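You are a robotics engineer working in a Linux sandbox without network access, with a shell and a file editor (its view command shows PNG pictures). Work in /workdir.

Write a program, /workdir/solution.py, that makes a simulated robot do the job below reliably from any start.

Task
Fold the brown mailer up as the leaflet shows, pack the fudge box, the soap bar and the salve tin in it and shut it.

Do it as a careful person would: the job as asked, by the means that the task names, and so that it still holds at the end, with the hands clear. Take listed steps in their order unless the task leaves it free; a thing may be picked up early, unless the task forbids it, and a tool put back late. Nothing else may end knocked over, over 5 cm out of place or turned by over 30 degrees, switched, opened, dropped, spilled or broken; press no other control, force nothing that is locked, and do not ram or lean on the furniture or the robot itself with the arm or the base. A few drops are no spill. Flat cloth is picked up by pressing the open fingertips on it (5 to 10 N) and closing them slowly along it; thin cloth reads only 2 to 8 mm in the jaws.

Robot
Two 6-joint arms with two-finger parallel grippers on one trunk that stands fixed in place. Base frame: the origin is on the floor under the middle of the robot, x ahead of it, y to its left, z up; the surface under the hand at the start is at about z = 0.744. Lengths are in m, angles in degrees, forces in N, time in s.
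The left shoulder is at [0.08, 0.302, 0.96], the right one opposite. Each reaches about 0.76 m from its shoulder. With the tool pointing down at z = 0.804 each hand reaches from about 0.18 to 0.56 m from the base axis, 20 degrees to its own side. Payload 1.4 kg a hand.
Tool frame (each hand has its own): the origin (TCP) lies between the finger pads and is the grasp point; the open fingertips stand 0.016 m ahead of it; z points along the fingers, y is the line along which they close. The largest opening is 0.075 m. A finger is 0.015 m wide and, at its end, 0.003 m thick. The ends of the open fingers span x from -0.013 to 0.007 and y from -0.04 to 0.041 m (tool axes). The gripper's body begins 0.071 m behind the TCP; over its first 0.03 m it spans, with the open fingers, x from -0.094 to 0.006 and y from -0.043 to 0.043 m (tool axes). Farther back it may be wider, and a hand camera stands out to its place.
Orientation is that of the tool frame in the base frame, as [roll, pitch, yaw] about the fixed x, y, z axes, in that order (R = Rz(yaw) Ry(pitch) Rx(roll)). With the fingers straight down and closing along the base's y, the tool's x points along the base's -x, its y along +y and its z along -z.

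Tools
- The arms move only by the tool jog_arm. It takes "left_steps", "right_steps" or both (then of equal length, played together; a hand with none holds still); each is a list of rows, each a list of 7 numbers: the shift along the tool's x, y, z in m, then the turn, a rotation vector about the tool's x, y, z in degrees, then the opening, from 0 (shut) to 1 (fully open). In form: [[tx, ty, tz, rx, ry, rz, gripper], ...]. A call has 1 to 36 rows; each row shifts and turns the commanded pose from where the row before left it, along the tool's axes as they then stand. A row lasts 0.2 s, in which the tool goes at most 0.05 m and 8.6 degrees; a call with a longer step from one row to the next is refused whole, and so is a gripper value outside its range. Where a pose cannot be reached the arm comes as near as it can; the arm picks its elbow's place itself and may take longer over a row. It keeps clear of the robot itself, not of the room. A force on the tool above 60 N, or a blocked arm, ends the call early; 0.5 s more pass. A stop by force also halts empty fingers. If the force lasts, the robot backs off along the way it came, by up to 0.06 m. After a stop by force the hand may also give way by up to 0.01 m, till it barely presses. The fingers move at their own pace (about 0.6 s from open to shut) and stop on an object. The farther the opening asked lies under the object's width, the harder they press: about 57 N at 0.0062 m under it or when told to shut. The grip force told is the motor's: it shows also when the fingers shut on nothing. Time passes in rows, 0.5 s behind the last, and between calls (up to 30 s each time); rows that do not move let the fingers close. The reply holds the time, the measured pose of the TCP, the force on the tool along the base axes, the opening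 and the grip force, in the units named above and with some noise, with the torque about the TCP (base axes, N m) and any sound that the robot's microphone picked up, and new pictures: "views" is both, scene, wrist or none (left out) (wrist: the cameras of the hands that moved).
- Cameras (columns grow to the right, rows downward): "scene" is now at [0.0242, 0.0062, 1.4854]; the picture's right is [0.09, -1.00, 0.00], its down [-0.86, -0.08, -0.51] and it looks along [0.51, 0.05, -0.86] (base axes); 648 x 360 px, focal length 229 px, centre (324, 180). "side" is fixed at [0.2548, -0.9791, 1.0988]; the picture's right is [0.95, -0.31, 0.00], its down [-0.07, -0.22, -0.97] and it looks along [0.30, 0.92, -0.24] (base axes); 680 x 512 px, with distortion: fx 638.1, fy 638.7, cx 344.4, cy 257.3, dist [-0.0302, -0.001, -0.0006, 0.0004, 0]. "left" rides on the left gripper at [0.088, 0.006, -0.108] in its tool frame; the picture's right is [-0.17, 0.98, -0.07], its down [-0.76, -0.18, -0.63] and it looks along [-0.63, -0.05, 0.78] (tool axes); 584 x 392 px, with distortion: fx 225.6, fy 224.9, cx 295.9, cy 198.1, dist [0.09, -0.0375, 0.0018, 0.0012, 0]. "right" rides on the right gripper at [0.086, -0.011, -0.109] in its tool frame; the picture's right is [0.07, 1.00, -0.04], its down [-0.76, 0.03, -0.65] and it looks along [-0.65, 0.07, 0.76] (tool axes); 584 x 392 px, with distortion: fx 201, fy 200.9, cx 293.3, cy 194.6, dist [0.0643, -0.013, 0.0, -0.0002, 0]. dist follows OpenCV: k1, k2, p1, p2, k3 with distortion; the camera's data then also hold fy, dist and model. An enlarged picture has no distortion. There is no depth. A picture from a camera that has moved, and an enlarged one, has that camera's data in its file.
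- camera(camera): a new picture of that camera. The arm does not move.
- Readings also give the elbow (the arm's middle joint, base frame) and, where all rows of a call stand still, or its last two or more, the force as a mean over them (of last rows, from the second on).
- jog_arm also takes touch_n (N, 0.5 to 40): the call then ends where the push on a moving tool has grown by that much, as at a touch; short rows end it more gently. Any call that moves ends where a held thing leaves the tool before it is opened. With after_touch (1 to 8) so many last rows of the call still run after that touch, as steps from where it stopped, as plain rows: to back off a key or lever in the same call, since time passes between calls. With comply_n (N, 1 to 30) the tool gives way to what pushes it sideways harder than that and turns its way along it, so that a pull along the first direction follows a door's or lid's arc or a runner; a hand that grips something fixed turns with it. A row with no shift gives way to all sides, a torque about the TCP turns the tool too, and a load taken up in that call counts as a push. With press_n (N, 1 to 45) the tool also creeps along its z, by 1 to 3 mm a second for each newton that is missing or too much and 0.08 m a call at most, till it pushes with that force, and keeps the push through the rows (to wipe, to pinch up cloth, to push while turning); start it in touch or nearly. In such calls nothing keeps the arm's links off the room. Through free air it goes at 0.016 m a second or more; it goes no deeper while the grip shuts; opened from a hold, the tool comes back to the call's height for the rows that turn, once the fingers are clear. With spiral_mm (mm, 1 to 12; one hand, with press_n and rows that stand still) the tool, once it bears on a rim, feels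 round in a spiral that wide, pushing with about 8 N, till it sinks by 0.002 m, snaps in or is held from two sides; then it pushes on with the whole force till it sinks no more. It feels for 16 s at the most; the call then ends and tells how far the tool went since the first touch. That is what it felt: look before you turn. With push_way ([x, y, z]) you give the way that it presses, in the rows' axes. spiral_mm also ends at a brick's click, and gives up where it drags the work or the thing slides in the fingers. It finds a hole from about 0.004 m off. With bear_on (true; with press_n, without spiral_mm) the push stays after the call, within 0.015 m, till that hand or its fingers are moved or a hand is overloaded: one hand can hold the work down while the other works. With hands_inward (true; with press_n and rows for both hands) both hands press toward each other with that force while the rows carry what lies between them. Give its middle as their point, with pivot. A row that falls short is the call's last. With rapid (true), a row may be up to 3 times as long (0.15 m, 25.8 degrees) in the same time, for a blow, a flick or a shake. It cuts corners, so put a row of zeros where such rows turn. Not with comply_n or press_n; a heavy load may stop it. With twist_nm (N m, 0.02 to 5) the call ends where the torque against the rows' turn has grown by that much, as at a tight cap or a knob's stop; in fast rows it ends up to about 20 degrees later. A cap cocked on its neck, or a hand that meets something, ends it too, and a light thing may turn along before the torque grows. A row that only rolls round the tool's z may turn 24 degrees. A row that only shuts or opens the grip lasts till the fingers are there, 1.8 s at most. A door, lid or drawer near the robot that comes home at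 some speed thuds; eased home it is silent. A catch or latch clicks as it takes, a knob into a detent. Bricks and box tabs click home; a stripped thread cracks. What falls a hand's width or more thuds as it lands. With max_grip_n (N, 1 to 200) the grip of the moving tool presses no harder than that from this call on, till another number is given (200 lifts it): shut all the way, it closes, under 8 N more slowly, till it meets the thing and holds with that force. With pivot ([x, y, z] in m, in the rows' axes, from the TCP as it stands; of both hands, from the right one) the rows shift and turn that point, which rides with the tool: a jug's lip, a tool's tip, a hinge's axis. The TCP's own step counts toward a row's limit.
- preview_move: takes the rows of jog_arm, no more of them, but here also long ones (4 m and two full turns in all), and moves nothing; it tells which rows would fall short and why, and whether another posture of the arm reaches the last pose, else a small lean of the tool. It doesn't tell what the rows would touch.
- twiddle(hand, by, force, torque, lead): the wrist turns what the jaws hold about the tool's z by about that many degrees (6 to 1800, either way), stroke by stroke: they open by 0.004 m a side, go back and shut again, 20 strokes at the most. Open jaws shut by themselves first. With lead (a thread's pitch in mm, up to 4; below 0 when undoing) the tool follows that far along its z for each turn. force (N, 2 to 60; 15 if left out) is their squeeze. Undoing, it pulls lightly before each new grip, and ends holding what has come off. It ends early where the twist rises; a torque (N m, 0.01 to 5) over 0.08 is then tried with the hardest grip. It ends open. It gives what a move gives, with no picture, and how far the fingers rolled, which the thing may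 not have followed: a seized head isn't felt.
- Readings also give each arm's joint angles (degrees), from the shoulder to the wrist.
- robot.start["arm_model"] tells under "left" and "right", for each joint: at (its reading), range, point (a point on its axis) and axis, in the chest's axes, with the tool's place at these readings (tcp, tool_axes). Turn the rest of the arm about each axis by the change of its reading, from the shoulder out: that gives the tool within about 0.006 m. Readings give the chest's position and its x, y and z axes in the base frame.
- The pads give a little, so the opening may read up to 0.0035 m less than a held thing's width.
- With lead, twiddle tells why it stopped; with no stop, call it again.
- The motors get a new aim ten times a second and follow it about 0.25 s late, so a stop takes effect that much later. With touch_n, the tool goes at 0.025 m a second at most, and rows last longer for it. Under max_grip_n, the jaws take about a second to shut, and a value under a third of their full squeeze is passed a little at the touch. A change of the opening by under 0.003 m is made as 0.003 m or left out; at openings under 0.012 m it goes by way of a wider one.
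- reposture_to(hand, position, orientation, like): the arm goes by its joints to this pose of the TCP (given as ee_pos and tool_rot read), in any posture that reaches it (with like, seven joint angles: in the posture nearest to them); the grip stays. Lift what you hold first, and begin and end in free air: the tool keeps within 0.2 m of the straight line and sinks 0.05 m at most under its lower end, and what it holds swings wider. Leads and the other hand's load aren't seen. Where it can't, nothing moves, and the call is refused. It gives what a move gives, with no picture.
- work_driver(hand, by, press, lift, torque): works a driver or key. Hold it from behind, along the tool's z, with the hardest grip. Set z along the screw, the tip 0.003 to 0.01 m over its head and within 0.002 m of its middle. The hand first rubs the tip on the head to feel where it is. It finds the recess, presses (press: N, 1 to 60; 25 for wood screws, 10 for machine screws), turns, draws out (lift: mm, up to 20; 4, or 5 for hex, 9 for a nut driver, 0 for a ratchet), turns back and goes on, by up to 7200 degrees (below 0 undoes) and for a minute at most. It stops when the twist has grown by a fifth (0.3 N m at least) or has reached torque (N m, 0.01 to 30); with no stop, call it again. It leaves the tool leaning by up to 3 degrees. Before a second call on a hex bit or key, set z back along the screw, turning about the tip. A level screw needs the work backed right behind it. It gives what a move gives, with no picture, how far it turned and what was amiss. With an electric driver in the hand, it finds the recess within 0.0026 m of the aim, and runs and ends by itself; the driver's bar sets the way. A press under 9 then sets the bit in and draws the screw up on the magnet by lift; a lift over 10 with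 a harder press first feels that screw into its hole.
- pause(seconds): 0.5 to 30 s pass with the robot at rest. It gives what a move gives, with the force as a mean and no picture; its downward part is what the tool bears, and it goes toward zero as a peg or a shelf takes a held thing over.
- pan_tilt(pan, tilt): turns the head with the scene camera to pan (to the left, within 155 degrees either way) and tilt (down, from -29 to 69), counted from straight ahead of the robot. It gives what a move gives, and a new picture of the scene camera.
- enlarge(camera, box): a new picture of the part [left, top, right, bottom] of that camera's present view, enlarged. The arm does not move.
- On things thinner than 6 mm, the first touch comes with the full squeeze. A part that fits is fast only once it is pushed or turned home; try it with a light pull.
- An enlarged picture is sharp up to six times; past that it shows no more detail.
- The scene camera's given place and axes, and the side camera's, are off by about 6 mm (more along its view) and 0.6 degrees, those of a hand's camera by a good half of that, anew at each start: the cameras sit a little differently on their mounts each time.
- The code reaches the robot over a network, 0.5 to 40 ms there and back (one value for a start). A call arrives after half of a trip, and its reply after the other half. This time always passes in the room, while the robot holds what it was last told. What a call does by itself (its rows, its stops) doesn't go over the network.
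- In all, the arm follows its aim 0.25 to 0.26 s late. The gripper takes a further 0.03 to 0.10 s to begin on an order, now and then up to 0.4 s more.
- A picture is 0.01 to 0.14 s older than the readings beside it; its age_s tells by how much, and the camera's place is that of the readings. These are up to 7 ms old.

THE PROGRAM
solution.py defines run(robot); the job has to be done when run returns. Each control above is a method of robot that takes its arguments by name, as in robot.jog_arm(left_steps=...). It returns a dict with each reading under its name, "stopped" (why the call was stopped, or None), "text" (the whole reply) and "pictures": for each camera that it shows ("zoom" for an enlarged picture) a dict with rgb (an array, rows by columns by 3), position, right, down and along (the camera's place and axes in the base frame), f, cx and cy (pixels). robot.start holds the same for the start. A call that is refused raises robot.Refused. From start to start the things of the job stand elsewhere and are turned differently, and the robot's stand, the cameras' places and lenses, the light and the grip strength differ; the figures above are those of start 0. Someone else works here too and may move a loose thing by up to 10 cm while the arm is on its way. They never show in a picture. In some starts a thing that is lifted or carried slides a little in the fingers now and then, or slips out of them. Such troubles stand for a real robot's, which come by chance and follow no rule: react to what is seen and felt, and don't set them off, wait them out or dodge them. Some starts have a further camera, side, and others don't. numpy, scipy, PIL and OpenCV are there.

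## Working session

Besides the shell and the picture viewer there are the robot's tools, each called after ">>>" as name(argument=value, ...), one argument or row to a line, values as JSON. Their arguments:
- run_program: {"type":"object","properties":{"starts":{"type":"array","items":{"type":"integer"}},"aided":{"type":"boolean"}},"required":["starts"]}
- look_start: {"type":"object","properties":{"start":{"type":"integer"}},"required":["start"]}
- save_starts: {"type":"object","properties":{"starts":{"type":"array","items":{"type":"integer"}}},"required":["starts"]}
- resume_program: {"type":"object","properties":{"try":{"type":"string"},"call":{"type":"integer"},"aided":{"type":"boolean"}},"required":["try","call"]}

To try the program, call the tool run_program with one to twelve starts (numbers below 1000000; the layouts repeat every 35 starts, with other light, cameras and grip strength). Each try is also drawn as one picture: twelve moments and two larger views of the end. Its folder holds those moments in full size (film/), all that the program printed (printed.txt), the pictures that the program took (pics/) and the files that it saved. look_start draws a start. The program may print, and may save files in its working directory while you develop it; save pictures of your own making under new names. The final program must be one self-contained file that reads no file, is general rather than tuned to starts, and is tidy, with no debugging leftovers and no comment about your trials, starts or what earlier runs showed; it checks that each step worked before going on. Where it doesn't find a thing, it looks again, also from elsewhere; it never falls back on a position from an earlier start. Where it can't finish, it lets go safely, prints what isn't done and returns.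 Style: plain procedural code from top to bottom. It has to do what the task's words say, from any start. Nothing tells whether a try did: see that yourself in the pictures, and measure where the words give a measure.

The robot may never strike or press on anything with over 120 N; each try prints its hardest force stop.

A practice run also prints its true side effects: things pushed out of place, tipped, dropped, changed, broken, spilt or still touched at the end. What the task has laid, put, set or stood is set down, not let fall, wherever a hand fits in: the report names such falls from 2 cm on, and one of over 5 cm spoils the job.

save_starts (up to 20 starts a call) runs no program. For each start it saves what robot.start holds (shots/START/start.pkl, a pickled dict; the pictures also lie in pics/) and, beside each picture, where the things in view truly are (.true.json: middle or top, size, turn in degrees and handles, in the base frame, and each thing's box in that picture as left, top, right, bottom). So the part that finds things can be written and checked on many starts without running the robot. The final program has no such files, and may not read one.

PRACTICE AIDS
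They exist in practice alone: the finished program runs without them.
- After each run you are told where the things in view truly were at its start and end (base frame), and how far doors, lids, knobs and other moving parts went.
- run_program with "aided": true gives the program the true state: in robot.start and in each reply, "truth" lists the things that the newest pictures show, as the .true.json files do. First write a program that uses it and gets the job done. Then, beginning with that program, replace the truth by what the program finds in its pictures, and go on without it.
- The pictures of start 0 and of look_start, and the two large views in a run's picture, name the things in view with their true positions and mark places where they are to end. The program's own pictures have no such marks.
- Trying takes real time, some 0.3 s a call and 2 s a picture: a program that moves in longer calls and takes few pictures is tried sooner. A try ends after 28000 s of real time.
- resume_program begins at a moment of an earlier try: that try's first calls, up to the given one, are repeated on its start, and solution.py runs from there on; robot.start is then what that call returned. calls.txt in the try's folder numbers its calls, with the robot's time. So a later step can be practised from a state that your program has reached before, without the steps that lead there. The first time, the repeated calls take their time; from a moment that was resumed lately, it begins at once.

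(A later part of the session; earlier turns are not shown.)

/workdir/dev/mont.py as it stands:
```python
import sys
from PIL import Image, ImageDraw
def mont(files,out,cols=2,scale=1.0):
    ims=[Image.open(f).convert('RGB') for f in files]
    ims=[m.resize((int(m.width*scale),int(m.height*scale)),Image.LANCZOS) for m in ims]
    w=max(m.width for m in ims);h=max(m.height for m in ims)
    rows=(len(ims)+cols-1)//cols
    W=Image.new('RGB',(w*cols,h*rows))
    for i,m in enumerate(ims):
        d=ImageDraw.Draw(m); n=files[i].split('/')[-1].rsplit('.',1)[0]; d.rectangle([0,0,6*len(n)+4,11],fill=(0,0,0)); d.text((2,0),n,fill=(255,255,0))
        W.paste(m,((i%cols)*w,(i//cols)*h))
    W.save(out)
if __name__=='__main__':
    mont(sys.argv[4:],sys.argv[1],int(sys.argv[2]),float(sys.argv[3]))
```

```bash
cd /workdir && cat src/a_base.py
```

```text
"""Fold the brown mailer, pack the fudge box, the soap bar and the salve tin in it, and shut it.

Poses are 4 x 4 matrices in metres. Places on the mailer are given in millimetres in its own frame: the origin
lies on the table under the middle of its floor, y points to the lid and z up.
"""
import cv2
import numpy as np
from scipy.optimize import least_squares
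from scipy.spatial.transform import Rotation

X, Y, Z = np.eye(3)
HANDS = ('left', 'right')
SIDE = {'left': 1.0, 'right': -1.0}
OTHER = {'left': 'right', 'right': 'left'}
state = {}


# ---------------------------------------------------------------- geometry

def mm(*values):
    return np.array(values, float) / 1000


def unit(v):
    v = np.asarray(v, float)
    return v / np.linalg.norm(v, axis=-1, keepdims=True)


def sin(degrees):
    return np.sin(np.radians(degrees))


def cos(degrees):
    return np.cos(np.radians(degrees))


def wrap(degrees):
    return (degrees + 180) % 360 - 180


def heading(v):
    return np.degrees(np.arctan2(v[1], v[0]))


def turn(axis, degrees):
    return cv2.Rodrigues(unit(axis) * np.radians(degrees))[0]


def pose(place=(0, 0, 0), axes=np.eye(3)):
    T = np.eye(4)
    T[:3, :3], T[:3, 3] = axes, place
    return T


def nudge(v):
    """The pose made of a shift and a rotation vector."""
    return pose(v[:3], cv2.Rodrigues(np.array(v[3:], float))[0])


def inverse(T):
    return pose(-T[:3, :3].T @ T[:3, 3], T[:3, :3].T)


def carry(T, points):
    return np.asarray(points, float) @ T[:3, :3].T + T[:3, 3]


def about(point, axis, degrees):
    R = turn(axis, degrees)
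    return pose(point - R @ point, R)


def axes(z, x=None, y=None):
    """Axes with the given z, and x or y as near as may be to the given one."""
    z = unit(z)
    x = np.cross(y, z) if x is None else np.asarray(x, float)
    x = unit(x - z * (z @ x))
    return np.c_[x, np.cross(z, x), z]


def offset(A, B):
    """The shift and the rotation vector that lead from pose A to pose B."""
    return B[:3, 3] - A[:3, 3], Rotation.from_matrix(B[:3, :3] @ A[:3, :3].T).as_rotvec()


def between(A, B, share):
    shift, spin = offset(A, B)
    return pose(A[:3, 3] + share * shift, cv2.Rodrigues(share * spin)[0] @ A[:3, :3])


def require(condition, trouble):
    if not condition:
        raise RuntimeError(trouble)


# ---------------------------------------------------------------- the arms

LOWEST = np.array([-148, -88, 20, -88, 2, -118.0])
HIGHEST = np.array([173, 118, 175, 88, 178, 118.0])
STIFFNESS = np.array([80, 80, 80, 10, 10, 10.0])    # of the joints' servos, N m / rad
FLEX = 0.08                                         # what the links give, as a share of what the servos give
STICTION = np.array([0.2, 0.4, 0.3, 0.27, 0.23, 0.24])
TIP = mm(-3, 0, 16)
HAND_CORNERS = mm(*[(x, s * y, z) for s in (-1, 1) for x, y, z in (
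    (-10, 40, 16), (4, 40, 16), (-100, 45, -46), (-94, 48, -87), (6, 48, -57), (108, 25, -115), (80, 25, -92))])


def links(hand, q):
    """The frames of the six joints and of the tool."""
    s = SIDE[hand]
    T, frames = np.eye(4), []
    for place, axis, angle in (((0.06, 0.3 * s, 0.96), Z, -s * q[0]), ((0.02, 0, 0), Y, q[1]),
                               ((0, 0, 0.264), Y, q[2] - 90), ((0.245, 0, 0.06), Y, q[3] - 90),
                               ((0, 0, -0.074), X, s * (q[4] - 90)), ((0, 0, 0), Z, s * q[5]),
                               ((-0.044, 0, -0.1663), Y, 180)):
        T = T @ pose(place, turn(axis, angle))
        frames.append(T)
    return frames


def joint_angles(hand, T):
    """The joint angles of an ideal arm for a tool pose; a pose that is too far gives a straight elbow."""
    s = SIDE[hand]
    x, z = T[:3, 0], T[:3, 2]
    wrist = T[:3, 3] - 0.1663 * z - 0.044 * x - (0.06, 0.3 * s, 0.96)
    out = unit(wrist * (1, 1, 0))
    across = np.cross(Z, out)
    link = unit(z - across * (across @ z))
    end = wrist - 0.074 * link - 0.02 * out
    upper, fore = 0.264, np.hypot(0.245, 0.06)
    bend = np.arccos(np.clip((end @ end - upper ** 2 - fore ** 2) / (2 * upper * fore), -1, 1))
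    shoulder = np.arctan2(end @ out, end[2]) - np.arctan2(fore * np.sin(bend), upper + fore * np.cos(bend))
    elbow = bend + np.arctan2(0.06, 0.245)
    pitch = np.arctan2(link @ out, link[2]) - shoulder - elbow
    unrolled = np.cross(across, link)
    roll = -s * np.arctan2(np.cross(unrolled, x) @ z, unrolled @ x)
    return wrap(np.degrees([-s * np.arctan2(out[1], out[0]), shoulder, elbow, pitch,
                            np.pi / 2 + s * np.arcsin(across @ z), roll]))


def torques(hand, frames, point, force):
    """The joint torques that a force at a point on the hand makes."""
    s = SIDE[hand]
    spindles = [F[:3, :3] @ a for F, a in zip(frames, (-s * Z, Y, Y, Y, s * X, s * Z))]
    levers = [point - F[:3, 3] for F in frames[:6]]
    return (np.cross(levers, force) * spindles).sum(1)


def sag(hand, q):
    frames = links(hand, q)
    return FLEX * np.degrees(torques(hand, frames, carry(frames[5], mm(0, 0, -25)), -14 * Z) / STIFFNESS)


def true_pose(hand, q, arm):
    """Where the tool is when the joints read q, given the arm's calibration."""
    return arm['base'] @ links(hand, q + arm['zeros'] + sag(hand, q))[-1]


def true_angles(hand, T):
    return joint_angles(hand, inverse(state[hand]['base']) @ T)


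def leeway(hand, T):
    """The room that a tool pose leaves: degrees to the nearest joint limit, or mm to the robot's own stand."""
    q = true_angles(hand, T) - state[hand]['zeros']
    frames = links(hand, q)
    balls = np.r_[carry(frames[-1], mm((0, 0, 0), (88, 0, -108), (-44, 0, -75), (-44, 0, -166))), [frames[3][:3, 3]]]
    clear = 1000 * np.linalg.norm(np.maximum(balls[:, ::2] - (0.145, 0.825), 0), axis=1) - (35, 42, 62, 62, 35)
    return min((q - LOWEST).min(), (HIGHEST - q).min(), clear.min())


def read_pose(hand):
    reply = state['reply']
    return pose(reply[hand + '_ee_pos'], Rotation.from_euler('xyz', reply[hand + '_tool_rot'], True).as_matrix())


def tool_pose(hand):
    return true_pose(hand, joint_angles(hand, read_pose(hand)), state[hand])


def opening(hand):
    return state['reply'][hand + '_opening']


def tool_at(point, R, part=TIP):
    """The tool pose with axes R that puts a part of the hand on a point."""
    return pose(point - R @ part, R)


# ---------------------------------------------------------------- moving

def call(name, **arguments):
    reply = getattr(state['robot'], name)(**arguments)
    if 'left_ee_pos' in reply:
        state['reply'] = reply
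    return reply


def stop(T, gap=None, force=(0, 0, 0), part=TIP):
    """A point of a path: the tool pose, the opening in mm, and the force that a part of the hand exerts there."""
    return {'pose': T, 'gap': gap, 'force': np.array(force, float), 'part': part}


def next_row(hand, aim):
    """The jog row to an aim. It leads the soft joints by what their friction and the wanted force take."""
    arm = state[hand]
    q = true_angles(hand, aim['pose'])
    arm['lead'] = np.clip(arm['lead'] + 2 * (q - true_angles(hand, arm['aim']['pose'])), -STICTION, STICTION)
    frames = links(hand, q)
    load = torques(hand, frames, carry(frames[-1], aim['part']), aim['force'])
    q = q - arm['zeros'] - sag(hand, q) + arm['lead'] + (1 + FLEX) * np.degrees(load / STIFFNESS)
    order = links(hand, np.clip(q, LOWEST + 0.5, HIGHEST - 0.5))[-1]
    shift, spin = offset(np.eye(4), inverse(arm['order']) @ order)
    arm['order'], arm['aim'] = order, aim
    return [float(v) for v in (*shift, *np.degrees(spin), np.clip(aim['gap'] / 75, 0, 1))]


def move(paths, speed=0.2, spin=40, wait=0, **options):
    """Take one or both hands through their stops, in step. Returns False if the robot ended the move early."""
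    aims = {hand: [state[hand]['aim']] for hand in paths}
    for hand, (aim,) in aims.items():
        if not aim['force'].any():
            state[hand]['lead'] += 2 * (true_angles(hand, aim['pose']) - true_angles(hand, tool_pose(hand)))
    for i in range(max(len(path) for path in paths.values())):
        legs = {hand: (aims[hand][-1], path[min(i, len(path) - 1)]) for hand, path in paths.items()}
        seconds = 0.2
        for a, b in legs.values():
            far, wide = np.linalg.norm(offset(a['pose'], b['pose']), axis=1)
            seconds = max(seconds, far / speed, np.degrees(wide) / spin, np.linalg.norm(b['force'] - a['force']) / 30)
        count = int(np.ceil(seconds / 0.2 - 0.05))
        for hand, (a, b) in legs.items():
            gap = a['gap'] if b['gap'] is None else b['gap']
            for u in np.arange(1, count + 1) / count:
                aims[hand].append(stop(between(a['pose'], b['pose'], u), a['gap'] + u * (gap - a['gap']),
                                       a['force'] + u * (b['force'] - a['force']),
                                       a['part'] if a['force'].any() and not b['force'].any() else b['part']))
    aims = {hand: path[1:] + path[-1:] * round(wait / 0.2) for hand, path in aims.items()}
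    for i in range(0, len(aims[next(iter(aims))]), 36):
        rows = {hand + '_steps': [next_row(hand, aim) for aim in path[i:i + 36]] for hand, path in aims.items()}
        steps = np.concatenate(list(rows.values()))
        rapid = np.linalg.norm(steps[:, :3], axis=1).max() > 0.049 or np.linalg.norm(steps[:, 3:6], axis=1).max() > 8.5
        reply = call('jog_arm', **rows, **options, **({'rapid': True} if rapid else {}))
        if reply['stopped'] or 'out of reach' in reply['text']:
            for hand in paths:
                state[hand].update(order=read_pose(hand), aim=stop(tool_pose(hand), 1000 * opening(hand)))
            return False
    return True


def swing(hand, T, floor, gap=None, start=None):
    """Stops along the joints' direct way to a pose, raised where the hand would come below a height."""
    start = state[hand]['aim']['pose'] if start is None else start
    a, b = true_angles(hand, start), true_angles(hand, T)
    path = []
    for u in np.linspace(0, 1, 2 + int(np.abs(b - a).max() / 14))[1:-1]:
        P = state[hand]['base'] @ links(hand, a + u * (b - a))[-1]
        path.append(stop(pose(Z * max(0, floor - carry(P, HAND_CORNERS)[:, 2].min())) @ P, gap))
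    return path + [stop(T, gap)]


def park():
    """Both arms swing out of the scene camera's view."""
    move({hand: swing(hand, state[hand]['base'] @ links(hand, [-65, 5, 85, 75, 90, 0])[-1], 0.9, 75)
          for hand in HANDS}, speed=0.5, spin=100)


def take_over(robot):
    state.clear()
    state.update(robot=robot, reply=robot.start)
    for hand in HANDS:
        T = read_pose(hand)
        state[hand] = {'base': np.eye(4), 'zeros': np.zeros(6), 'mount': np.eye(4), 'lead': np.zeros(6),
                       'order': T, 'aim': stop(T, 1000 * opening(hand))}
        call('reposture_to', hand=hand, position=state['reply'][hand + '_ee_pos'],
             orientation=state['reply'][hand + '_tool_rot'], like=state['reply'][hand + '_joint angles'])
```

```bash
cd /workdir && cat src/b_model.py
```

```text
# ---------------------------------------------------------------- the mailer

CARD = 0.003
ACROSS = {'left': -1.0, 'right': 1.0}
ALONG = {'front': -1.0, 'back': 1.0}


def cut_panels():
    """The die-cut: for each panel its parent, a point of its crease, the way it points and its outline."""
    def both(half):
        return half + [(-x, y) for x, y in half[::-1]]

    panels = {
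        'floor': (None, (0, 0), Y, both([(98.3, -59), (98.3, 59)])),
        'front wall': ('floor', (0, -59), -Y, both([(95.3, -123.6), (95.3, -59)])),
        'back wall': ('floor', (0, 59), Y, both([(95.3, 59), (95.3, 124)])),
        'lid': ('back wall', (0, 124), Y, both([(87.3, 124), (87.3, 238.6)])),
        'tuck': ('lid', (0, 238.6), Y, both([(82.5, 238.6), (82.5, 277.6), (79.6, 286.4), (72.2, 293.8), (63.4, 296.7)])),
    }
    for side, s in ACROSS.items():
        ear = [(95.3, 62.3), (146, 62.3), (150, 66.3), (150, 106), (125, 119.5), (95.3, 121.7)]
        for name, parent, crease, outline in (
                ('front ear', 'front wall', 95.3, [(x, -y) for x, y in ear[::-1]]),
                ('back ear', 'back wall', 95.3, ear),
                ('outer wall', 'floor', 98.3, [(98.3, -60.3), (163.3, -60.3), (163.3, 60.3), (98.3, 60.3)]),
                ('wall top', side + ' outer wall', 163.3, [(163.3, -56), (170.2, -56), (170.2, 56), (163.3, 56)]),
                ('inner wall', side + ' wall top', 170.2, [(170.2, -55.7), (233, -53), (233, 53), (170.2, 55.7)]),
                ('front tab', side + ' inner wall', 233, [(233, -41.5), (236, -41.5), (236, -20.5), (233, -20.5)]),
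                ('back tab', side + ' inner wall', 233, [(233, 20.5), (236, 20.5), (236, 41.5), (233, 41.5)]),
                ('wing', 'lid', 87.3, [(87.3, 126.5), (95, 128), (105, 132), (115, 139), (125, 149), (135, 162),
                                       (143, 175), (143, 211.5), (87.3, 231.3)])):
            panels[side + ' ' + name] = (parent, (s * crease, 0), s * X, [(s * x, y) for x, y in outline][::int(s)])
    return {name: {'parent': parent, 'crease': mm(*crease, 1.5), 'axis': np.cross(way, Z),
                   'outline': mm(*[(x, y, 1.5) for x, y in outline])}
            for name, (parent, crease, way, outline) in panels.items()}


PANELS = cut_panels()


def within(name, points, margin=0.0):
    """Which points of the flat blank's plane lie in a panel."""
    corners = PANELS[name]['outline']
    outward = unit(np.cross(np.roll(corners, -1, 0) - corners, Z))
    return (points @ outward.T - (corners * outward).sum(1) < margin).all(-1)


def cut_edges():
    """Points along the cut edges of the flat blank, their outward directions and their panels."""
    points, outward, owners = [], [], []
    for name, panel in PANELS.items():
        for a, b in zip(panel['outline'], np.roll(panel['outline'], -1, 0)):
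            count = int(np.linalg.norm(b - a) / 0.005)
            points += [a + (b - a) * (i + 0.5) / count for i in range(count)]
            outward += [unit(np.cross(b - a, Z))] * count
            owners += [name] * count
    points, outward, owners = np.array(points), np.array(outward), np.array(owners)
    crease = np.any([within(name, points + 0.001 * outward) for name in PANELS], 0)
    notch = np.linalg.norm(points - mm(0, -123.6, 1.5), axis=1) < 0.012
    return points[~crease & ~notch], outward[~crease & ~notch], owners[~crease & ~notch]


EDGE_POINTS, EDGE_OUTWARD, EDGE_OWNERS = cut_edges()


def panel_poses(place, folds):
    """For each panel, the pose that carries it from the flat blank to where it is now."""
    poses = {None: place}
    for name, panel in PANELS.items():
        poses[name] = poses[panel['parent']]
        if folds.get(name):
            poses[name] = poses[name] @ about(panel['crease'], panel['axis'], folds[name])
    return poses


# ---------------------------------------------------------------- seeing

def camera_pose(picture):
    return pose(picture['position'], axes(picture['along'], x=picture['right']))


def pixels(picture, camera, points):
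    seen = carry(inverse(camera), points)
    x, y = seen[..., 0] / np.maximum(seen[..., 2], 0.001), seen[..., 1] / np.maximum(seen[..., 2], 0.001)
    if picture.get('dist') is not None:
        k1, k2, p1, p2, k3 = picture['dist']
        x, y = np.clip(x, -5, 5), np.clip(y, -5, 5)
        r = np.minimum(x * x + y * y, 3)
        x, y = x * k + 2 * p1 * x * y + p2 * (r + 2 * x * x), y * k + p1 * (r + 2 * y * y) + 2 * p2 * x * y
    return np.stack([picture['f'] * x + picture['cx'], picture.get('fy', picture['f']) * y + picture['cy']], -1)


def colours_at(picture, places):
    return cv2.remap(picture['rgb'].astype(np.float32), places.astype(np.float32), None, cv2.INTER_LINEAR)


def warmth(rgb):
    """Above 0 on the brown card, below 0 on the blue table."""
    return (rgb[..., 0] - rgb[..., 2]) / (rgb[..., 0] + rgb[..., 2] + 10)


def table_grid(cell):
    x, y = np.meshgrid(np.arange(0, 1.1, cell), np.arange(-0.9, 0.9, cell), indexing='ij')
    return np.stack([x, y, np.full(x.shape, state['table'])], -1)


def scene_picture():
    state['scene'] = call('camera', camera='scene')['pictures']['scene']
    return state['scene'], camera_pose(state['scene']) @ state['head']


def close_up(point, radius):
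    """An enlarged scene picture of the ball round a point, and its camera's true pose."""
    scene = state['scene']
    camera = camera_pose(scene) @ state['head']
    size = np.array(scene['rgb'].shape[1::-1])
    half = size * np.clip(scene['f'] * radius / carry(inverse(camera), point)[2] / size[1], 1 / 12, 1 / 2)
    middle = np.clip(pixels(scene, camera, point), half, size - half)
    box = [int(round(v)) for v in (*(middle - half), *(middle + half))]
    picture = call('enlarge', camera='scene', box=box)['pictures']['zoom']
    return picture, camera @ inverse(camera_pose(scene)) @ camera_pose(picture)


def spot_blank(picture, camera):
    """The flat blank's rough pose, by sliding its shape over a view from above; None if it isn't there."""
    grid = table_grid(0.005)
    view = np.clip(warmth(colours_at(picture, pixels(picture, camera, grid))), -0.15, 0.2)
    x, y = np.meshgrid(np.arange(-56, 57) * 0.005, np.arange(-56, 57) * 0.005, indexing='ij')
    flat = np.stack([x, y + 0.06, 0 * x], -1)
    shape = np.any([within(name, flat, 0.001) for name in PANELS], 0).astype(np.float32)
    rim = shape - 0.7 * cv2.erode(shape, np.ones((11, 11)))
    ring = cv2.dilate(shape, np.ones((11, 11))) - shape
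    best, found = 0.15, None
    for yaw in range(0, 360, 3):
        stencil = cv2.warpAffine(rim / rim.sum() - ring / ring.sum(), cv2.getRotationMatrix2D((56, 56), yaw, 1), x.shape)
        score = cv2.filter2D(view, -1, stencil, borderType=cv2.BORDER_CONSTANT)
        if score.max() > best:
            best = score.max()
            found = pose(grid[np.unravel_index(score.argmax(), score.shape)], turn(Z, yaw)) @ pose(mm(0, -60, 0))
    return found


def blank_outline(picture, camera, place, reach):
    """Points of the flat blank's outline, the way across it in the picture, and where card meets table there."""
    free = ~np.any([within(name, EDGE_POINTS + 0.008 * EDGE_OUTWARD) for name in PANELS], 0)
    points, outward = EDGE_POINTS[free], EDGE_OUTWARD[free]
    camera = inverse(place) @ camera
    points[:, 2] = np.where(((camera[:3, 3] - points) * outward).sum(1) > 0, 0, CARD)
    start = pixels(picture, camera, points)
    across = unit(pixels(picture, camera, points + 0.001 * np.cross(Z, outward)) - start + 1e-9) @ [[0, 1], [-1, 0]]
    steps = np.arange(-reach - 4, reach + 4.1, 0.5)
    rgb = colours_at(picture, start[:, None] + steps[:, None] * across[:, None])
    means = np.lib.stride_tricks.sliding_window_view(warmth(rgb), 8, 1).mean(2)
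    inner, outer = means[:, :-8], means[:, 8:]
    score = np.where((inner > 0.08) & (outer < -0.04), inner - outer, 0)
    good = (score.max(1) > 0) & (unit(points - camera[:3, 3]) @ camera[:3, 2] > cos(54))
    first = score.argmax(1)
    ramp = np.take_along_axis(rgb[..., 0] - rgb[..., 2], first[:, None] + np.arange(16), 1)
    high, low = ramp[:, :3].mean(1, keepdims=True), ramp[:, -3:].mean(1, keepdims=True)
    shift = steps[first + 3] - 0.25 + 0.5 * np.clip((ramp[:, 3:-3] - low) / np.maximum(high - low, 1), 0, 1).sum(1)
    return points[good], across[good], (start + shift[:, None] * across)[good]


def fit_outline(picture, poses, count, reaches):
    """Fit the numbers from which poses() makes the camera's and the flat blank's pose; None if they won't fit."""
    values = np.zeros(count)
    for reach in reaches:
        points, across, found = blank_outline(picture, *poses(values), reach)
        if len(points) < 50:
            return None

        def misses(v):
            camera, place = poses(v)
            return np.r_[((pixels(picture, camera, carry(place, points)) - found) * across).sum(1), 5 * v]

        fit = least_squares(misses, values, loss='soft_l1', f_scale=max(0.4, reach / 10), x_scale=0.02)
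        values = fit.x
    return poses(values) if np.median(np.abs(fit.fun)) < 0.6 else None


def locate_blank():
    """Find the flat blank with the scene camera."""
    for _ in range(3):
        rough = spot_blank(*scene_picture())
        if rough is not None:
            picture, camera = close_up(carry(rough, mm(0, 60, 0)), 0.26)
            fit = fit_outline(picture, lambda v: (camera, rough @ nudge([v[0], v[1], 0, 0, 0, v[2]])), 3, (14, 6, 3))
            if fit is not None:
                state['mailer'] = fit[1]
                return
    require(False, 'the flat mailer cannot be found')


def survey():
    """Find the blank, and from its known shape the table's height and how the scene camera truly sits."""
    state.update(table=0.744, head=np.eye(4), folds={})
    for pan in (0, 20, -20):
        state['scene'] = call('pan_tilt', pan=pan, tilt=60)['pictures']['scene']
        rough = spot_blank(state['scene'], camera_pose(state['scene']))
        if rough is None:
            continue
        picture, told = close_up(carry(rough, mm(0, 60, 0)), 0.26)
        fit = fit_outline(picture, lambda v: (told, rough @ nudge(v)), 6, (16, 8, 3, 3))
        if fit is not None:
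            level = pose(fit[1][:3, 3], axes(Z, x=fit[1][:3, 0]))
            head = camera_pose(state['scene'])
            state.update(mailer=level, table=level[2, 3], head=inverse(head) @ level @ inverse(fit[1]) @ head)
            return
    require(False, 'the flat mailer cannot be found')


# ---------------------------------------------------------------- calibrating the arms on the flat blank

def viewpoints(hand, count):
    """Tool poses that show the blank to the hand camera and differ as much as may be, in a short round."""
    random, poses = np.random.default_rng(0), []
    middle = carry(state['mailer'], mm(0, 60, 0))
    for _ in range(1500):
        pointing = (random.uniform(-0.5, 1.2), -SIDE[hand] * random.uniform(-0.5, 1.4), -1)
        spot = (random.uniform(0.3, 0.52), SIDE[hand] * random.uniform(-0.08, 0.24), 0)
        T = tool_at(spot, axes(pointing, x=(*random.normal(size=2), 0)))
        T[2, 3] += state['table'] + random.uniform(0.08, 0.14) - carry(T, HAND_CORNERS)[:, 2].min()
        lens, sight = carry(T, mm(90, 0, -110)), T[:3, :3] @ unit((-0.35, 0, 0.9))
        if min(lens[0], carry(T, mm(-44, 0, -160))[0]) > 0.24 and sight[2] < -0.55 and leeway(hand, T) > 8:
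            poses.append((np.linalg.norm(lens + sight * (middle[2] - lens[2]) / sight[2] - middle), T))
    poses = [T for _, T in sorted(poses, key=lambda entry: entry[0])[:100]]
    angles = np.array([true_angles(hand, T) * (2, 2, 2, 1, 1, 0.6) for T in poses])
    apart = np.linalg.norm(angles[:, None] - angles, axis=2)
    chosen = [int(angles[:, 5].argmin())]
    while len(chosen) < count:
        chosen.append(int(apart[chosen].min(0).argmax()))
    tour = [chosen.pop(0)]
    while chosen:
        tour.append(chosen.pop(apart[tour[-1], chosen].argmin()))
    return [poses[i] for i in tour]


def fit_arm(hand, sightings):
    """The errors of an arm's base, joint zeros and camera mount that explain where its camera was seen to be."""
    spread = np.array([0.012, 0.008, 0.008] + [0.012] * 3 + [0.1, 1, 1, 3, 2, 3] + [0.003, 0.003, 0.005] + [0.005] * 3)
    foot = pose((0.06, 0.3 * SIDE[hand], 0.96))

    def arm(v):
        v = v * spread
        return {'base': foot @ nudge(v[:6]) @ inverse(foot), 'zeros': v[6:12], 'mount': nudge(v[12:])}

    def misses(v):
        guess = arm(v)
        gaps = [offset(true_pose(hand, q, guess), camera @ inverse(mount @ guess['mount']))
                for q, mount, camera in sightings]
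        return np.r_[(np.array(gaps) / [[0.0006], [0.0025]]).ravel(), v]

    fit = least_squares(misses, least_squares(misses, np.zeros(18), ftol=1e-3).x, loss='soft_l1', f_scale=2, ftol=1e-3)
    require(np.median(np.abs(fit.fun)) < 2.5, f'the {hand} arm cannot be calibrated')
    return arm(fit.x)


def hand_camera(hand):
    """The hand camera's picture in the last reply, and that camera's true pose."""
    picture = state['reply']['pictures'][hand]
    return picture, tool_pose(hand) @ inverse(read_pose(hand)) @ camera_pose(picture) @ state[hand]['mount']


def calibrate(hand):
    """Look at the blank from many sides, and learn from that where the arm truly is."""
    for _ in range(3):
        place, sightings = state['mailer'], []
        for T in viewpoints(hand, 12):
            move({hand: swing(hand, T, state['table'] + 0.08)}, speed=0.4, spin=100, wait=0.4, views='wrist')
            picture = state['reply']['pictures'][hand]
            told = camera_pose(picture)
            fit = fit_outline(picture, lambda v: (told @ nudge(v), place), 6, (45, 30, 15, 6, 3, 3))
            if fit is not None:
                sightings.append((joint_angles(hand, read_pose(hand)), inverse(read_pose(hand)) @ told, fit[0]))
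        park()
        locate_blank()
        if len(sightings) >= 7 and np.linalg.norm(offset(place, state['mailer'])[0]) < 0.002:
            state[hand].update(fit_arm(hand, sightings))
            state[hand]['aim'] = stop(true_pose(hand, joint_angles(hand, state[hand]['order']), state[hand]), 75)
            return
    require(False, f'the {hand} arm cannot be calibrated')
```

```bash
cd /workdir && cat src/d_lay.py src/e_walls.py src/f_sides.py
```

```text
# ---------------------------------------------------------------- laying the blank square before the robot

def on(x, y, z):
    """A place on the mailer, in mm, as a point in the room."""
    return carry(state['mailer'], mm(x, y, z))


def raised(T, height):
    return pose(mm(0, 0, height)) @ T


def aside(hand, T):
    """A tool pose, moved out to the hand's own side of the work and turned as the arm turns."""
    tip, foot = carry(T, TIP), (0.06, 0.3 * SIDE[hand], 0)
    out = tip + SIDE[hand] * Y * max(0, 0.28 - SIDE[hand] * tip[1])
    return tool_at(out, turn(Z, heading(out - foot) - heading(tip - foot)) @ T[:3, :3])


def travel(targets, floor=110, gap=None):
    """Take hands to their poses. They turn beside the work, so many mm over the table, and come in from there."""
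    paths = {}
    for hand, T in targets.items():
        start = aside(hand, state[hand]['aim']['pose'])
        paths[hand] = [stop(start)] + swing(hand, aside(hand, T), state['table'] + floor / 1000, gap, start) + [stop(T)]
    move(paths, speed=0.35, spin=80)


def stand_by(*hands):
    """Hands wait beside the work, out of the scene camera's view of it."""
    move({hand: [stop(aside(hand, state[hand]['aim']['pose']))] for hand in hands}, speed=0.35)


def lift_off(*hands):
    """Hands stop pressing, where they have got to, and rise."""
    move({hand: [stop(tool_pose(hand)), stop(raised(tool_pose(hand), 95))] for hand in hands}, speed=0.12)


def pressing_axes(hand, points):
    """The most upright tool axes with which the fingertips get to all these points; None if there are none."""
    out = unit((np.mean(points, 0) - (0.06, 0.3 * SIDE[hand], 0)) * (1, 1, 0))
    for tilt in (20, 30, 40, 50):
        R = axes(out * sin(tilt) - Z * cos(tilt), x=-X if tilt < 45 else SIDE[hand] * np.cross(out, Z))
        poses = [tool_at(point, R) for point in points]
        if carry(poses[0], HAND_CORNERS[HAND_CORNERS[:, 2] < 0])[:, 2].min() > state['table'] + 0.006:
            if all(leeway(hand, raised(T, up)) > 8 for T in poses for up in (-20, 50)):
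                return R
    return None


def slide_blank(spots, goal):
    """Press fingertips on spots of the blank and slide it to a pose. False if they don't reach."""
    start = state['mailer'] @ pose(mm(0, 25, 0))
    steps = [between(start, goal @ pose(mm(0, 25, 0)), u) @ inverse(start) for u in np.linspace(0, 1, 9)]
    tracks = {hand: [carry(step, spot) for step in steps] for hand, spot in spots.items()}
    tools = {hand: pressing_axes(hand, track) for hand, track in tracks.items()}
    if any(R is None for R in tools.values()):
        return False
    paths = {}
    for hand, track in tracks.items():
        poses = [tool_at(point, tools[hand]) for point in track]
        pulls = 3.5 * unit(np.gradient(track, axis=0) + 1e-9) - 5 * Z
        paths[hand] = [stop(poses[0]), stop(poses[0], force=-5 * Z)] + [stop(T, force=F) for T, F in zip(poses, pulls)]
    travel({hand: raised(path[0]['pose'], 50) for hand, path in paths.items()}, floor=50, gap=0)
    move(paths, speed=0.1)
    for _ in range(2):
        lags = {hand: (track[-1] - carry(tool_pose(hand), TIP)) * (1, 1, 0) for hand, track in tracks.items()}
        move({hand: [stop(pose(lag) @ state[hand]['aim']['pose'], force=state[hand]['aim']['force'])]
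              for hand, lag in lags.items()}, speed=0.05)
    lift_off(*spots)
    stand_by(*spots)
    return True


def lay_square():
    goal = pose((0.38, -0.02, state['table']), turn(Z, -35))
    for _ in range(10):
        locate_blank()
        shift, spin = offset(state['mailer'], goal)
        left = np.degrees(spin[2])
        if np.linalg.norm(shift) < 0.015 and abs(left) < 5:
            return
        stroke = left / np.ceil(abs(left) / 65 + 1e-9)
        hub = carry(goal, mm(0, 25, 0))
        spread = turn(Z, -stroke / 2) @ mm(0, 105, 0)
        if not slide_blank({hand: on(0, 25, 3) + SIDE[hand] * spread for hand in HANDS},
                           pose(hub, turn(Z, stroke) @ state['mailer'][:3, :3]) @ pose(mm(0, -25, 0))):
            hand = 'left' if on(0, 60, 0)[1] > 0 else 'right'
            require(slide_blank({hand: on(0, 60, 3)}, pose(hub - on(0, 25, 0)) @ state['mailer']), 'the mailer is out of reach')
    require(False, 'the flat mailer cannot be laid square')


# ---------------------------------------------------------------- folding

CREASE = 1.15   # the moment that folds a crease, N m for each metre of it


def way(x, y, z):
    """A direction in the mailer's frame, as one in the room."""
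    return state['mailer'][:3, :3] @ (x, y, z)


def leaning(across, along, camera):
    """Tool axes: the fingers point down, but by so many degrees toward the mailer's x and y."""
    return axes(way(sin(across), cos(across) * sin(along), -cos(across) * cos(along)), x=way(*camera, 0))


def crease_frame(name, along):
    """A frame on a crease of the floor: x points along the flat flap, away from the floor, and z up."""
    panel = PANELS[name]
    return state['mailer'] @ pose(panel['crease'] + np.abs(panel['axis']) * along / 1000, axes(Z, y=-panel['axis']))


def polar(radius, angle, behind=0.0):
    """In a crease's frame, the point so far out on a flap that is folded by the angle, and so far behind it."""
    return np.array([radius * cos(angle) + behind * sin(angle), 0, radius * sin(angle) - behind * cos(angle)])


def backed(T, far):
    """A tool pose, drawn back along the fingers by so many mm."""
    return T @ pose(mm(0, 0, -far))


def press_on(hand, T, newtons, gap=0, floor=85):
    """Hold the mailer down with the fingertips."""
    travel({hand: backed(T, floor / -T[2, 2])}, floor=floor, gap=gap)
    move({hand: [stop(backed(T, 12)), stop(backed(T, 3)), stop(T), stop(T, force=4 * T[:3, 2]),
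                 stop(T, force=3 * T[:3, 2] - 4 * Z), stop(T, force=-newtons * Z)]}, speed=0.15)


def let_go(*hands):
    """Hands stop pressing, draw back and stand by."""
    aims = {hand: state[hand]['aim'] for hand in hands}
    move({hand: [dict(aim, force=0.15 * aim['force']), stop(aim['pose']), stop(backed(aim['pose'], 90))]
          for hand, aim in aims.items()}, speed=0.15)
    stand_by(*hands)


def work(hand, path, **options):
    """One hand goes through its stops while the other, which holds the mailer, braces against its push."""
    hold = state[OTHER[hand]]['aim']
    return move({hand: path, OTHER[hand]: [dict(hold, force=hold['force'] * Z - 0.6 * s['force'] * (1, 1, 0))
                                           for s in path]}, **options)


def pad(R, toward, gap):
    """The end of the pad of that finger which lies toward a direction."""
    return TIP + mm(0, np.sign(R[:, 1] @ toward) * gap / 2, 0)


def pushed_angle(hand, frame):
    """The angle of a flap that the hand is pushing."""
    x, _, z = carry(inverse(frame) @ tool_pose(hand), state[hand]['aim']['part'])
    return np.degrees(np.arctan2(z, x))


def lift_flap(hand, flap, top, tool):
    """Start a flat flap's fold: a fingertip is pushed against its cut edge and takes it along by friction."""
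    frame, length = flap['frame'], flap['length']
    need = 1000 * flap['moment'] / length
    push = 2.5 + 2 * need

    def touch(place, force=(0, 0, 0), angle=0):
        R = tool(angle)
        part = pad(R, frame[:3, 0], 75)
        return stop(tool_at(carry(frame, mm(*place)), R, part), 75, frame[:3, :3] @ force, part)

    def arc(angle, along, across, tilt):
        return touch(polar(length, angle, 1.5), polar(-along, angle, -across), tilt)

    travel({hand: touch((length + 9, 0, 50))['pose']}, floor=50, gap=75)
    move({hand: [touch((length + 9, 0, z)) for z in (12, 5, 1, -3, -6)]}, speed=0.1)
    work(hand, [touch((length + 9 - 3 * f, 0, -1.5), (-f, 0, -4)) for f in (1, 2)]
         + [touch((length, 0, -1.5), (-f, 0, -5)) for f in np.linspace(3, push, 7)]
         + [arc(a, push, need * a / 9, a) for a in (0, 3, 6)])
    aim = reached = 6
    while reached < top - 5 and aim < top + 35:
        steps = np.arange(top - reached, 0, -5)[::-1]
        work(hand, [arc(aim + a, push, need, reached + a) for a in steps], wait=0.8)
        aim, reached = aim + steps[-1], pushed_angle(hand, frame)
        where(hand, f'{aim:.0f} {reached:.0f}')
    work(hand, [arc(aim - u * (aim - top + 16), push * (1 - u), need * (1 - u), top) for u in (0.25, 0.5, 0.75, 1)]
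         + [touch(polar(length, top - 16, 1.5) + (15, 0, 0), angle=top)])


def push_flap(flap, angle, load=1.0, clear=0.0):
    """The stop at which shut fingers, reaching behind a flap's edge, hold it folded by the angle."""
    frame, depth, R = flap['frame'], flap['depth'], flap['tool'](angle)
    tilt = np.degrees(np.arctan2(-R[:, 2] @ frame[:3, 0], -R[2, 2]))
    up = depth if angle + tilt < 98 else 0
    part = pad(R, -frame[:3, 0], 4 + 0.3 * up) - mm(0, 0, up)
    radius = flap['length'] - depth + up
    need = load * 1000 * flap['moment'] / radius
    slant = max(85 - angle - tilt, np.interp(angle, (95, 120, 145, 165), (0, 22, 22, 3)) * (radius < 100))
    return dict(stop(tool_at(carry(frame, mm(*polar(radius, angle, 1.5) + clear * X)), R, part), 0,
                frame[:3, :3] @ polar(-need * sin(slant) / cos(slant), angle, -need), part), folds={flap['name']: angle})


def scoop_flap(hand, flap, top):
    """Shut fingers go down to the table beside a flap that stands off it, get under its edge and push it over."""
    low = np.degrees((flap['depth'] + 1.5) / flap['length'])
    beside = push_flap(flap, low, 0, 14)
    move({hand: [dict(beside, pose=raised(beside['pose'], 35)), beside, push_flap(flap, low, 0)]})
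    work(hand, [push_flap(flap, a, min(1, a / 30)) for a in np.arange(top, low, -6)[::-1]])


def crush_wall(hand, wall):
    """Press a wall down as far as it goes, so that it springs back no farther than upright."""
    work(hand, [push_flap(wall, a, np.interp(a, (132, 150), (1.1, 4.4))) for a in range(132, 161, 4)], wait=5.4)
    where(hand, pushed_angle(hand, wall['frame'])); some('front','back','lid','tuck')
    work(hand, [push_flap(wall, a, np.interp(a, (90, 135, 160), (0, 0.6, 2))) for a in range(155, 69, -5)])


def fold_front_wall():
    wall = {'name': 'front wall', 'frame': crease_frame('front wall', 30), 'length': 64.6, 'moment': 0.25, 'depth': 14,
            'tool': lambda a: leaning(0, np.interp(a, (90, 150), (30, 15)), (-1, 0))}
    press_on('left', tool_at(on(0, 30, 3), leaning(0, -45, (-1, 0))), 22)
    lift_flap('right', wall, 40, lambda a: leaning(0, np.clip(a, 6, 30), (-1, 0)))
    some('front wall')
    scoop_flap('right', wall, 128)
    crush_wall('right', wall)
    let_go(*HANDS)


def fold_back_wall():
    whole = {'name': 'back wall', 'frame': crease_frame('back wall', -20), 'length': 237.7, 'moment': 0.23, 'depth': 22,
             'tool': lambda a: leaning(np.interp(a, (0, 40), (25, 40)), -25, (-1, 0))}
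    wall = {'name': 'back wall', 'frame': crease_frame('back wall', 0), 'length': 65, 'moment': 0.25, 'depth': 12,
            'tool': lambda a: leaning(10, -np.interp(a, (70, 150), (50, 15)), (-1, 0))}
    press_on('right', tool_at(on(-20, 175, 3), leaning(5, 40, (-1, 0))), 22, floor=90)
    lift_flap('left', {'frame': crease_frame('tuck', -20), 'length': 58.1, 'moment': 0.23}, 40,
              lambda a: leaning(np.interp(a, (5, 30), (3, 12)), -np.clip(a, 6, 30), (-1, 0)))
    some('back wall','lid','tuck')
    lift_off('right')
    press_on('right', tool_at(on(205, 0, 3), leaning(0, 30, (0, -1))), 22, floor=90)
    scoop_flap('left', whole, 128)
    some('back wall','lid','tuck')
    work('left', [push_flap(whole, a, 0) for a in range(120, 59, -10)] + [push_flap(wall, 55, 0, 15)]
         + [push_flap(wall, a, np.interp(a, (60, 128), (0, 1))) for a in range(62, 129, 6)])
    crush_wall('left', wall)
    let_go(*HANDS)


def shift_mailer(hand, goal):
    """Take the mailer by its standing front wall and slide it to a pose."""
    wall = panel_poses(np.eye(4), state['folds'])['front wall']
    grips = [wall @ tool_at(mm(-SIDE[hand] * 25, -103, 1.5), axes(Y, x=s * X)) for s in (-1, 1)]
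    places = [between(state['mailer'], goal, u) for u in np.linspace(0, 1, 10)]
    grip = max(grips, key=lambda T: min(leeway(hand, place @ T) for place in places))
    back = grip @ pose(mm(0, 0, -50))
    travel({hand: places[0] @ back}, floor=90, gap=30)
    move({hand: [stop(places[0] @ grip), stop(places[0] @ grip, 0)]}, speed=0.1, max_grip_n=15)
    move({hand: [stop(place @ grip) for place in places]}, speed=0.1, spin=30, wait=0.2)
    move({hand: [stop(goal @ grip, 30), stop(goal @ back)]}, speed=0.1, max_grip_n=200)
    state['mailer'] = goal


def behind(name, spot, angle, newtons, R, clear=0):
    """The stop at which shut fingertips, behind a spot of a flap, hold it folded by the angle."""
    P = panel_poses(state['mailer'], {**state['folds'], name: angle})[name]
    return dict(stop(tool_at(carry(P, mm(*spot, -3 - clear)), R), 0, newtons * P[:3, 2]), folds={name: angle})


def from_side(hand, forward, lean, roll):
    """Tool axes that lean out to the hand's side of the mailer, swung toward its front and rolled about the fingers."""
    out = way(ACROSS[hand] * cos(forward), -sin(forward), 0)
    z = -out * sin(lean) - Z * cos(lean)
    return turn(z, ACROSS[hand] * roll) @ axes(z, x=out)


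def fold_ear(hand, end, top):
    s, name = ACROSS[hand], f'{hand} {end} ear'
    spot, now = (s * 140, ALONG[end] * 74), state['folds'].get(name, 0)
    stances = {'front': ((-20, 60, -3), (55, 46, 45), (64, 57, 3)), 'back': ((8, 16, 47), (55, 55, 52), (90, 87, 97))}[end]

    def at(angle, newtons=0.0, clear=0):
        return behind(name, spot, angle, newtons, from_side(hand, *[np.interp(angle, (-45, 45, 140), v) for v in stances]), clear)

    first, last = at(now, clear=20), at(55)
    outside = pose(way(s * 0.045, 0, 0.01))
    travel({hand: raised(outside @ first['pose'], 40)}, floor=65, gap=0)
    work(hand, [stop(outside @ first['pose']), first]
         + [at(a, 1.7 * min(1, (a - now) / 40)) for a in np.linspace(now, top, 18)], wait=4)
    some(hand + ' ' + end, 't wall', 'k wall')
    work(hand, [at(a) for a in np.linspace(top - 10, 55, 7)]
         + [stop(outside @ last['pose']), stop(raised(outside @ last['pose'], 50))])


def hold_floor(hand, newtons):
    s = ACROSS[hand]
    press_on(hand, tool_at(on(s * 28, -1, 3), leaning(-s * 10, 28, (0, -1))), newtons)


def hold_front(hand, newtons):
    """Grip the front wall, hold it upright and bear down on it."""
    s = ACROSS[hand]
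    grip = tool_at(on(s * 55, -58.5, 38), leaning(-s * 30, -1, (s, 0)))
    travel({hand: backed(grip, 55)}, floor=85, gap=30)
    move({hand: [stop(backed(grip, 8)), stop(grip), stop(grip, 12), stop(grip, 0)]}, speed=0.1, max_grip_n=40, wait=0.6)
    move({hand: [stop(grip, force=-newtons * Z)]})


def right_back_wall(hand):
    """Nudge the back wall upright, by a wing of the lid."""
    s, R = ACROSS[hand], from_side(hand, -10, 50, 80)
    spots = [tool_at(on(s * x, y, 130), R) for x, y in ((180, 105), (128, 105), (128, 75), (128, 57), (128, 75), (180, 80))]
    travel({hand: spots[0]}, gap=0)
    move({hand: [stop(T) for T in spots[1:]]}, speed=0.08)


def raise_side(hand):
    s, name = ACROSS[hand], hand + ' outer wall'
    lift_flap(hand, {'frame': crease_frame(hand + ' wall top', -31), 'length': 72.7, 'moment': 0.17}, 45,
              lambda a: leaning(-s * np.clip(a, 6, 25), np.interp(a, (3, 45), (4, 20)), (0, -1)))
    some(hand)
    flap = {'name': name, 'frame': crease_frame(name, -3), 'length': 134.7, 'moment': 0.15, 'depth': 19,
            'tool': lambda a: leaning(-s * np.interp(a, (50, 100), (27, 20)), 28, (0, -1))}
    scoop_flap(hand, flap, 100)
    some(hand)


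def roll_stop(hand, fold, gap, reach, pull, load=1.0, outer=90):
    """The stop at which a fingertip, so far out on the inner wall, holds the double crease at an angle."""
    frame, top = crease_frame(hand + ' outer wall', -3), np.interp(fold, (30, 135), (10, 85))
    R = leaning(-ACROSS[hand] * np.interp(fold, (30, 90), (20, 0)), 28, (0, -1))
    point = polar(65, outer) + polar(6.9, outer + top) + polar(reach, outer + fold, 1.5)
    part = pad(R, -frame[:3, 0], gap + np.interp(fold, (70, 110), (5, 0)))
    force = polar(pull, 90 + fold, -1) * load * 140 / (reach + 6.9 * cos(fold - top))
    return dict(stop(tool_at(carry(frame, mm(*point)), R, part), gap, frame[:3, :3] @ force, part),
                folds={hand + ' outer wall': 90, hand + ' wall top': top, hand + ' inner wall': fold - top})
```

```bash
cd /workdir && cat solution.py; cat dev/hook.py; cat dev/v.sh
```

```text
exec(open('/workdir/dev/hook.py').read())
def run(robot):
    load(robot); h='left'; s=ACROSS[h]; DEV['trace']=0; r=20
    def low(o,r,load=0):
        a=roll_stop(h,17,0,r,0,load,o); R=leaning(-s*np.interp(o,(45,80),(35,20)),28,(0,-1)); return dict(a,pose=tool_at(carry(a['pose'],a['part']),R,a['part']))
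    work(h,[low(80,44,.2),low(70,44),low(58,44),low(45,44),low(42,r)]); look(h)
    work(h,[low(o,r,np.interp(o,(50,90),(0,0.35))) for o in range(50,91,10)]); look(h); mark('low')
    def at(f): return roll_stop(h,f,np.interp(f,(45,80,105,125),(0,50,50,32)),r,np.interp(f,(80,120),(0,0.5)),np.interp(f,(20,45),(0.4,1)))
    for a,b in ((24,57),(64,81),(88,105),(112,121)):
        work(h,[at(f) for f in range(a,b,8)]); look(h)
    for a,b in ((128,165),(168,181)):
        work(h,[roll_stop(h,f,9.5+r*sin(f),r,0.6,(180-f)/55) for f in range(a,b,4)],wait=0.6); look(h)
    work(h,[roll_stop(h,180,0,r,0,0)],wait=0.6); look(h)
    work(h,[dict(roll_stop(h,180,0,r,0,0),gap=40)],wait=0.6); look(h)
# dev harness: exec'd by the dev solution.py
import glob,pickle,time,os,traceback
for _f in sorted(glob.glob('/workdir/src/*.py')): exec(compile(open(_f).read(),_f,'exec'))
np.set_printoptions(precision=4,suppress=True,linewidth=170)
DEV={'n':0,'truth':{},'t0':time.time()}
_call=call
def short(n): return n.replace('brown mailer ','').replace('brown mailer','floor').replace('lid wing','wing').replace('tuck flap','tuck')
def call(name,**kw):
    r=_call(name,**kw); DEV['n']+=1; DEV['last']=r
    DEV['truth'].update({short(t['name']):t for t in r.get('truth') or []})
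    if name in('jog_arm','pause'):
        odd=[l for l in r['text'].split('\n') if not l.startswith(('t:','left_','right_','chest','head','left joints','right joints'))]
        if odd or r['stopped']: print(DEV['n'],'NOTE',str(odd)[:230],r['stopped'])
    return r
def true_folds(): return {k:v['now'] for k,v in DEV['truth'].items() if 'now' in v}
def abbr(d): return ' '.join(''.join(w[0] for w in k.split())+f'={v:.0f}' for k,v in d.items() if abs(v)>0.9)
def truth(tag=''):
    call('camera',camera='scene'); b=DEV['truth'].get('floor')
    print(DEV['n'],tag,f"t={state['reply']['t']:.0f}",(b['centre'],b['yaw'],b['tilt']) if b else '',abbr(true_folds()))
def where(hand,tag=''):
    a=state[hand]['aim']; T=tool_pose(hand); Mi=inverse(state['mailer']); r=state['reply']
    p=carry(Mi@T,a['part'])*1000
    print(DEV['n'],tag,hand,'at',np.round(p,1),'err',np.round(p-carry(Mi@a['pose'],a['part'])*1000,1),'F',np.round(-Mi[:3,:3]@r.get(hand+'_mean force',r[hand+'_force']),1),'gap',round(opening(hand)*1000,1),'q',np.round(true_angles(hand,T)))
def side(point=(0,0,40),radius=0.16,cam='side'):
    pic=DEV['cams'].get(cam) if cam=='side' else state['scene']
    if pic is None: return
    P=carry(state['mailer'],mm(*point)); C=camera_pose(pic); size=np.array(pic['rgb'].shape[1::-1])
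    half=size*np.clip(pic['f']*radius/carry(inverse(C),P)[2]/size[1],1/12,1/2); m=np.clip(pixels(pic,C,P),half,size-half)
    return call('enlarge',camera=cam,box=[int(round(v)) for v in (*(m-half),*(m+half))])
def save(tag):
    pickle.dump(({k:v for k,v in state.items() if k!='robot'},DEV),open(f"S_{tag}.pkl",'wb')); print('SAVED',tag,'at call',DEV['n'],f"t={state['reply']['t']:.0f} real={time.time()-DEV['t0']:.0f}")
def load(robot):
    """find the saved state that this resume starts from"""
    s=robot.start
    for f in sorted(glob.glob('/workdir/runs/*/S_*.pkl'),reverse=True):
        a,b=pickle.load(open(f,'rb')); r=a['reply']
        if abs(r['t']-s['t'])<0.3 and all(np.abs(np.array(r[h+'_ee_pos'])-s[h+'_ee_pos']).max()<0.001 for h in HANDS):
            state.clear(); state.update(a,robot=robot); DEV.update(b,t0=time.time()); print('resumed',f); return
    raise SystemExit('no saved state for t=%s'%s['t'])
def begin(robot):
    DEV['cams']=robot.start['pictures']; take_over(robot)
def mark(tag):
    call('pause',seconds=0.5); save(tag)
_lb=locate_blank
def locate_blank():
    _lb(); M=state['mailer']; print(DEV['n'],'blank',np.round(M[:2,3]*1000),round(heading(M[:,0]),1),end=' | ')
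_fa=fit_arm
def fit_arm(hand,s):
    a=_fa(hand,s); e=np.array([np.concatenate(offset(true_pose(hand,q,a),c@inverse(m@a['mount']))) for q,m,c in s]); print(hand,len(s),'rms',np.round(e.std(0)[:3]*1000,1)); return a
_lo=lift_off
def lift_off(*hands):
    DEV['tips']={h:carry(tool_pose(h),TIP) for h in hands}; _lo(*hands)
_sb=slide_blank
def slide_blank(spots,goal):
    M0=state['mailer']; r=_sb(spots,goal)
    if r: _lb(); print('slip',[round(1000*np.linalg.norm((carry(state['mailer']@inverse(M0),p)-DEV['tips'][h])[:2])) for h,p in spots.items()])
    return r
_mv=move
def move(paths,*a,**k):
    r=_mv(paths,*a,**k)
    if DEV.get('trace'):
        for h in paths:
            if DEV['trace'] in (1,h): where(h)
    return r
def eye(hand,part,radius=0.012):
    pic=DEV['cams'][hand]; mount=DEV.setdefault('mount'+hand,None)
    if mount is None:
        pic=call('camera',camera=hand)['pictures'][hand]; mount=DEV['mount'+hand]=inverse(read_pose(hand))@camera_pose(pic)
    size=np.array(pic['rgb'].shape[1::-1]); half=size*np.clip(pic['f']*radius/carry(inverse(mount),part)[2]/size[1],1/16,1/2); m=np.clip(pixels(pic,mount,part),half,size-half)
    return call('enlarge',camera=hand,box=[int(round(v)) for v in (*(m-half),*(m+half))])
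def true_place():
    """mailer pose from the true middles of the flat panels (truth frame)"""
    call('camera',camera='scene'); T=DEV['truth']; fo=true_folds(); P=panel_poses(np.eye(4),fo); seen=[short(t['name']) for t in DEV['last']['truth']]
    a=[];b=[]
    for n in seen:
        if n in PANELS:
            o=PANELS[n]['outline']; c=(o.min(0)+o.max(0))/2
            a.append(carry(P[n],c)); b.append(T[n]['centre'])
    a=np.array(a);b=np.array(b); A=a-a.mean(0);B=b-b.mean(0); yaw=np.degrees(np.arctan2((A[:,0]*B[:,1]-A[:,1]*B[:,0]).sum(),(A[:,:2]*B[:,:2]).sum()))
    R=turn(Z,yaw); return pose(b.mean(0)-R@a.mean(0),R)
def cheat():
    T=true_place()
    if 'world' not in DEV: DEV['world']=state['mailer']@inverse(T)
    M=DEV['world']@T; M[2,3]=state['table']; d=inverse(state['mailer'])@M; state['mailer']=M; state['folds']=true_folds()
    print(DEV['n'],f"t={state['reply']['t']:.0f} cheat: moved",np.round(d[:2,3]*1000,1),round(heading(d[:,0]),1),abbr(state['folds']))
def some(*keys):
    if 'side' in DEV['cams']: call('camera',camera='side')
    call('camera',camera='scene'); f=true_folds(); print('    ',' '.join(''.join(w[0] for w in k.split())+f'={v:.0f}' for k,v in f.items() if any(q in k for q in keys)))
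def look(h): where(h); side((ACROSS[h]*90,0,50),0.11); some(h,'t wall','k wall')
#!/bin/bash
# v.sh cols scale [grep] [sed range] [run]
R=${5:-$(ls -d /workdir/runs/* | tail -1)}
rm -f /workdir/pics/m.png
python3 /workdir/dev/mont.py /workdir/pics/m.png $1 $2 $(ls $R/pics/*.png | grep -v /000_ | grep -E "${3:-.}" | sed -n "${4:-p}")
```

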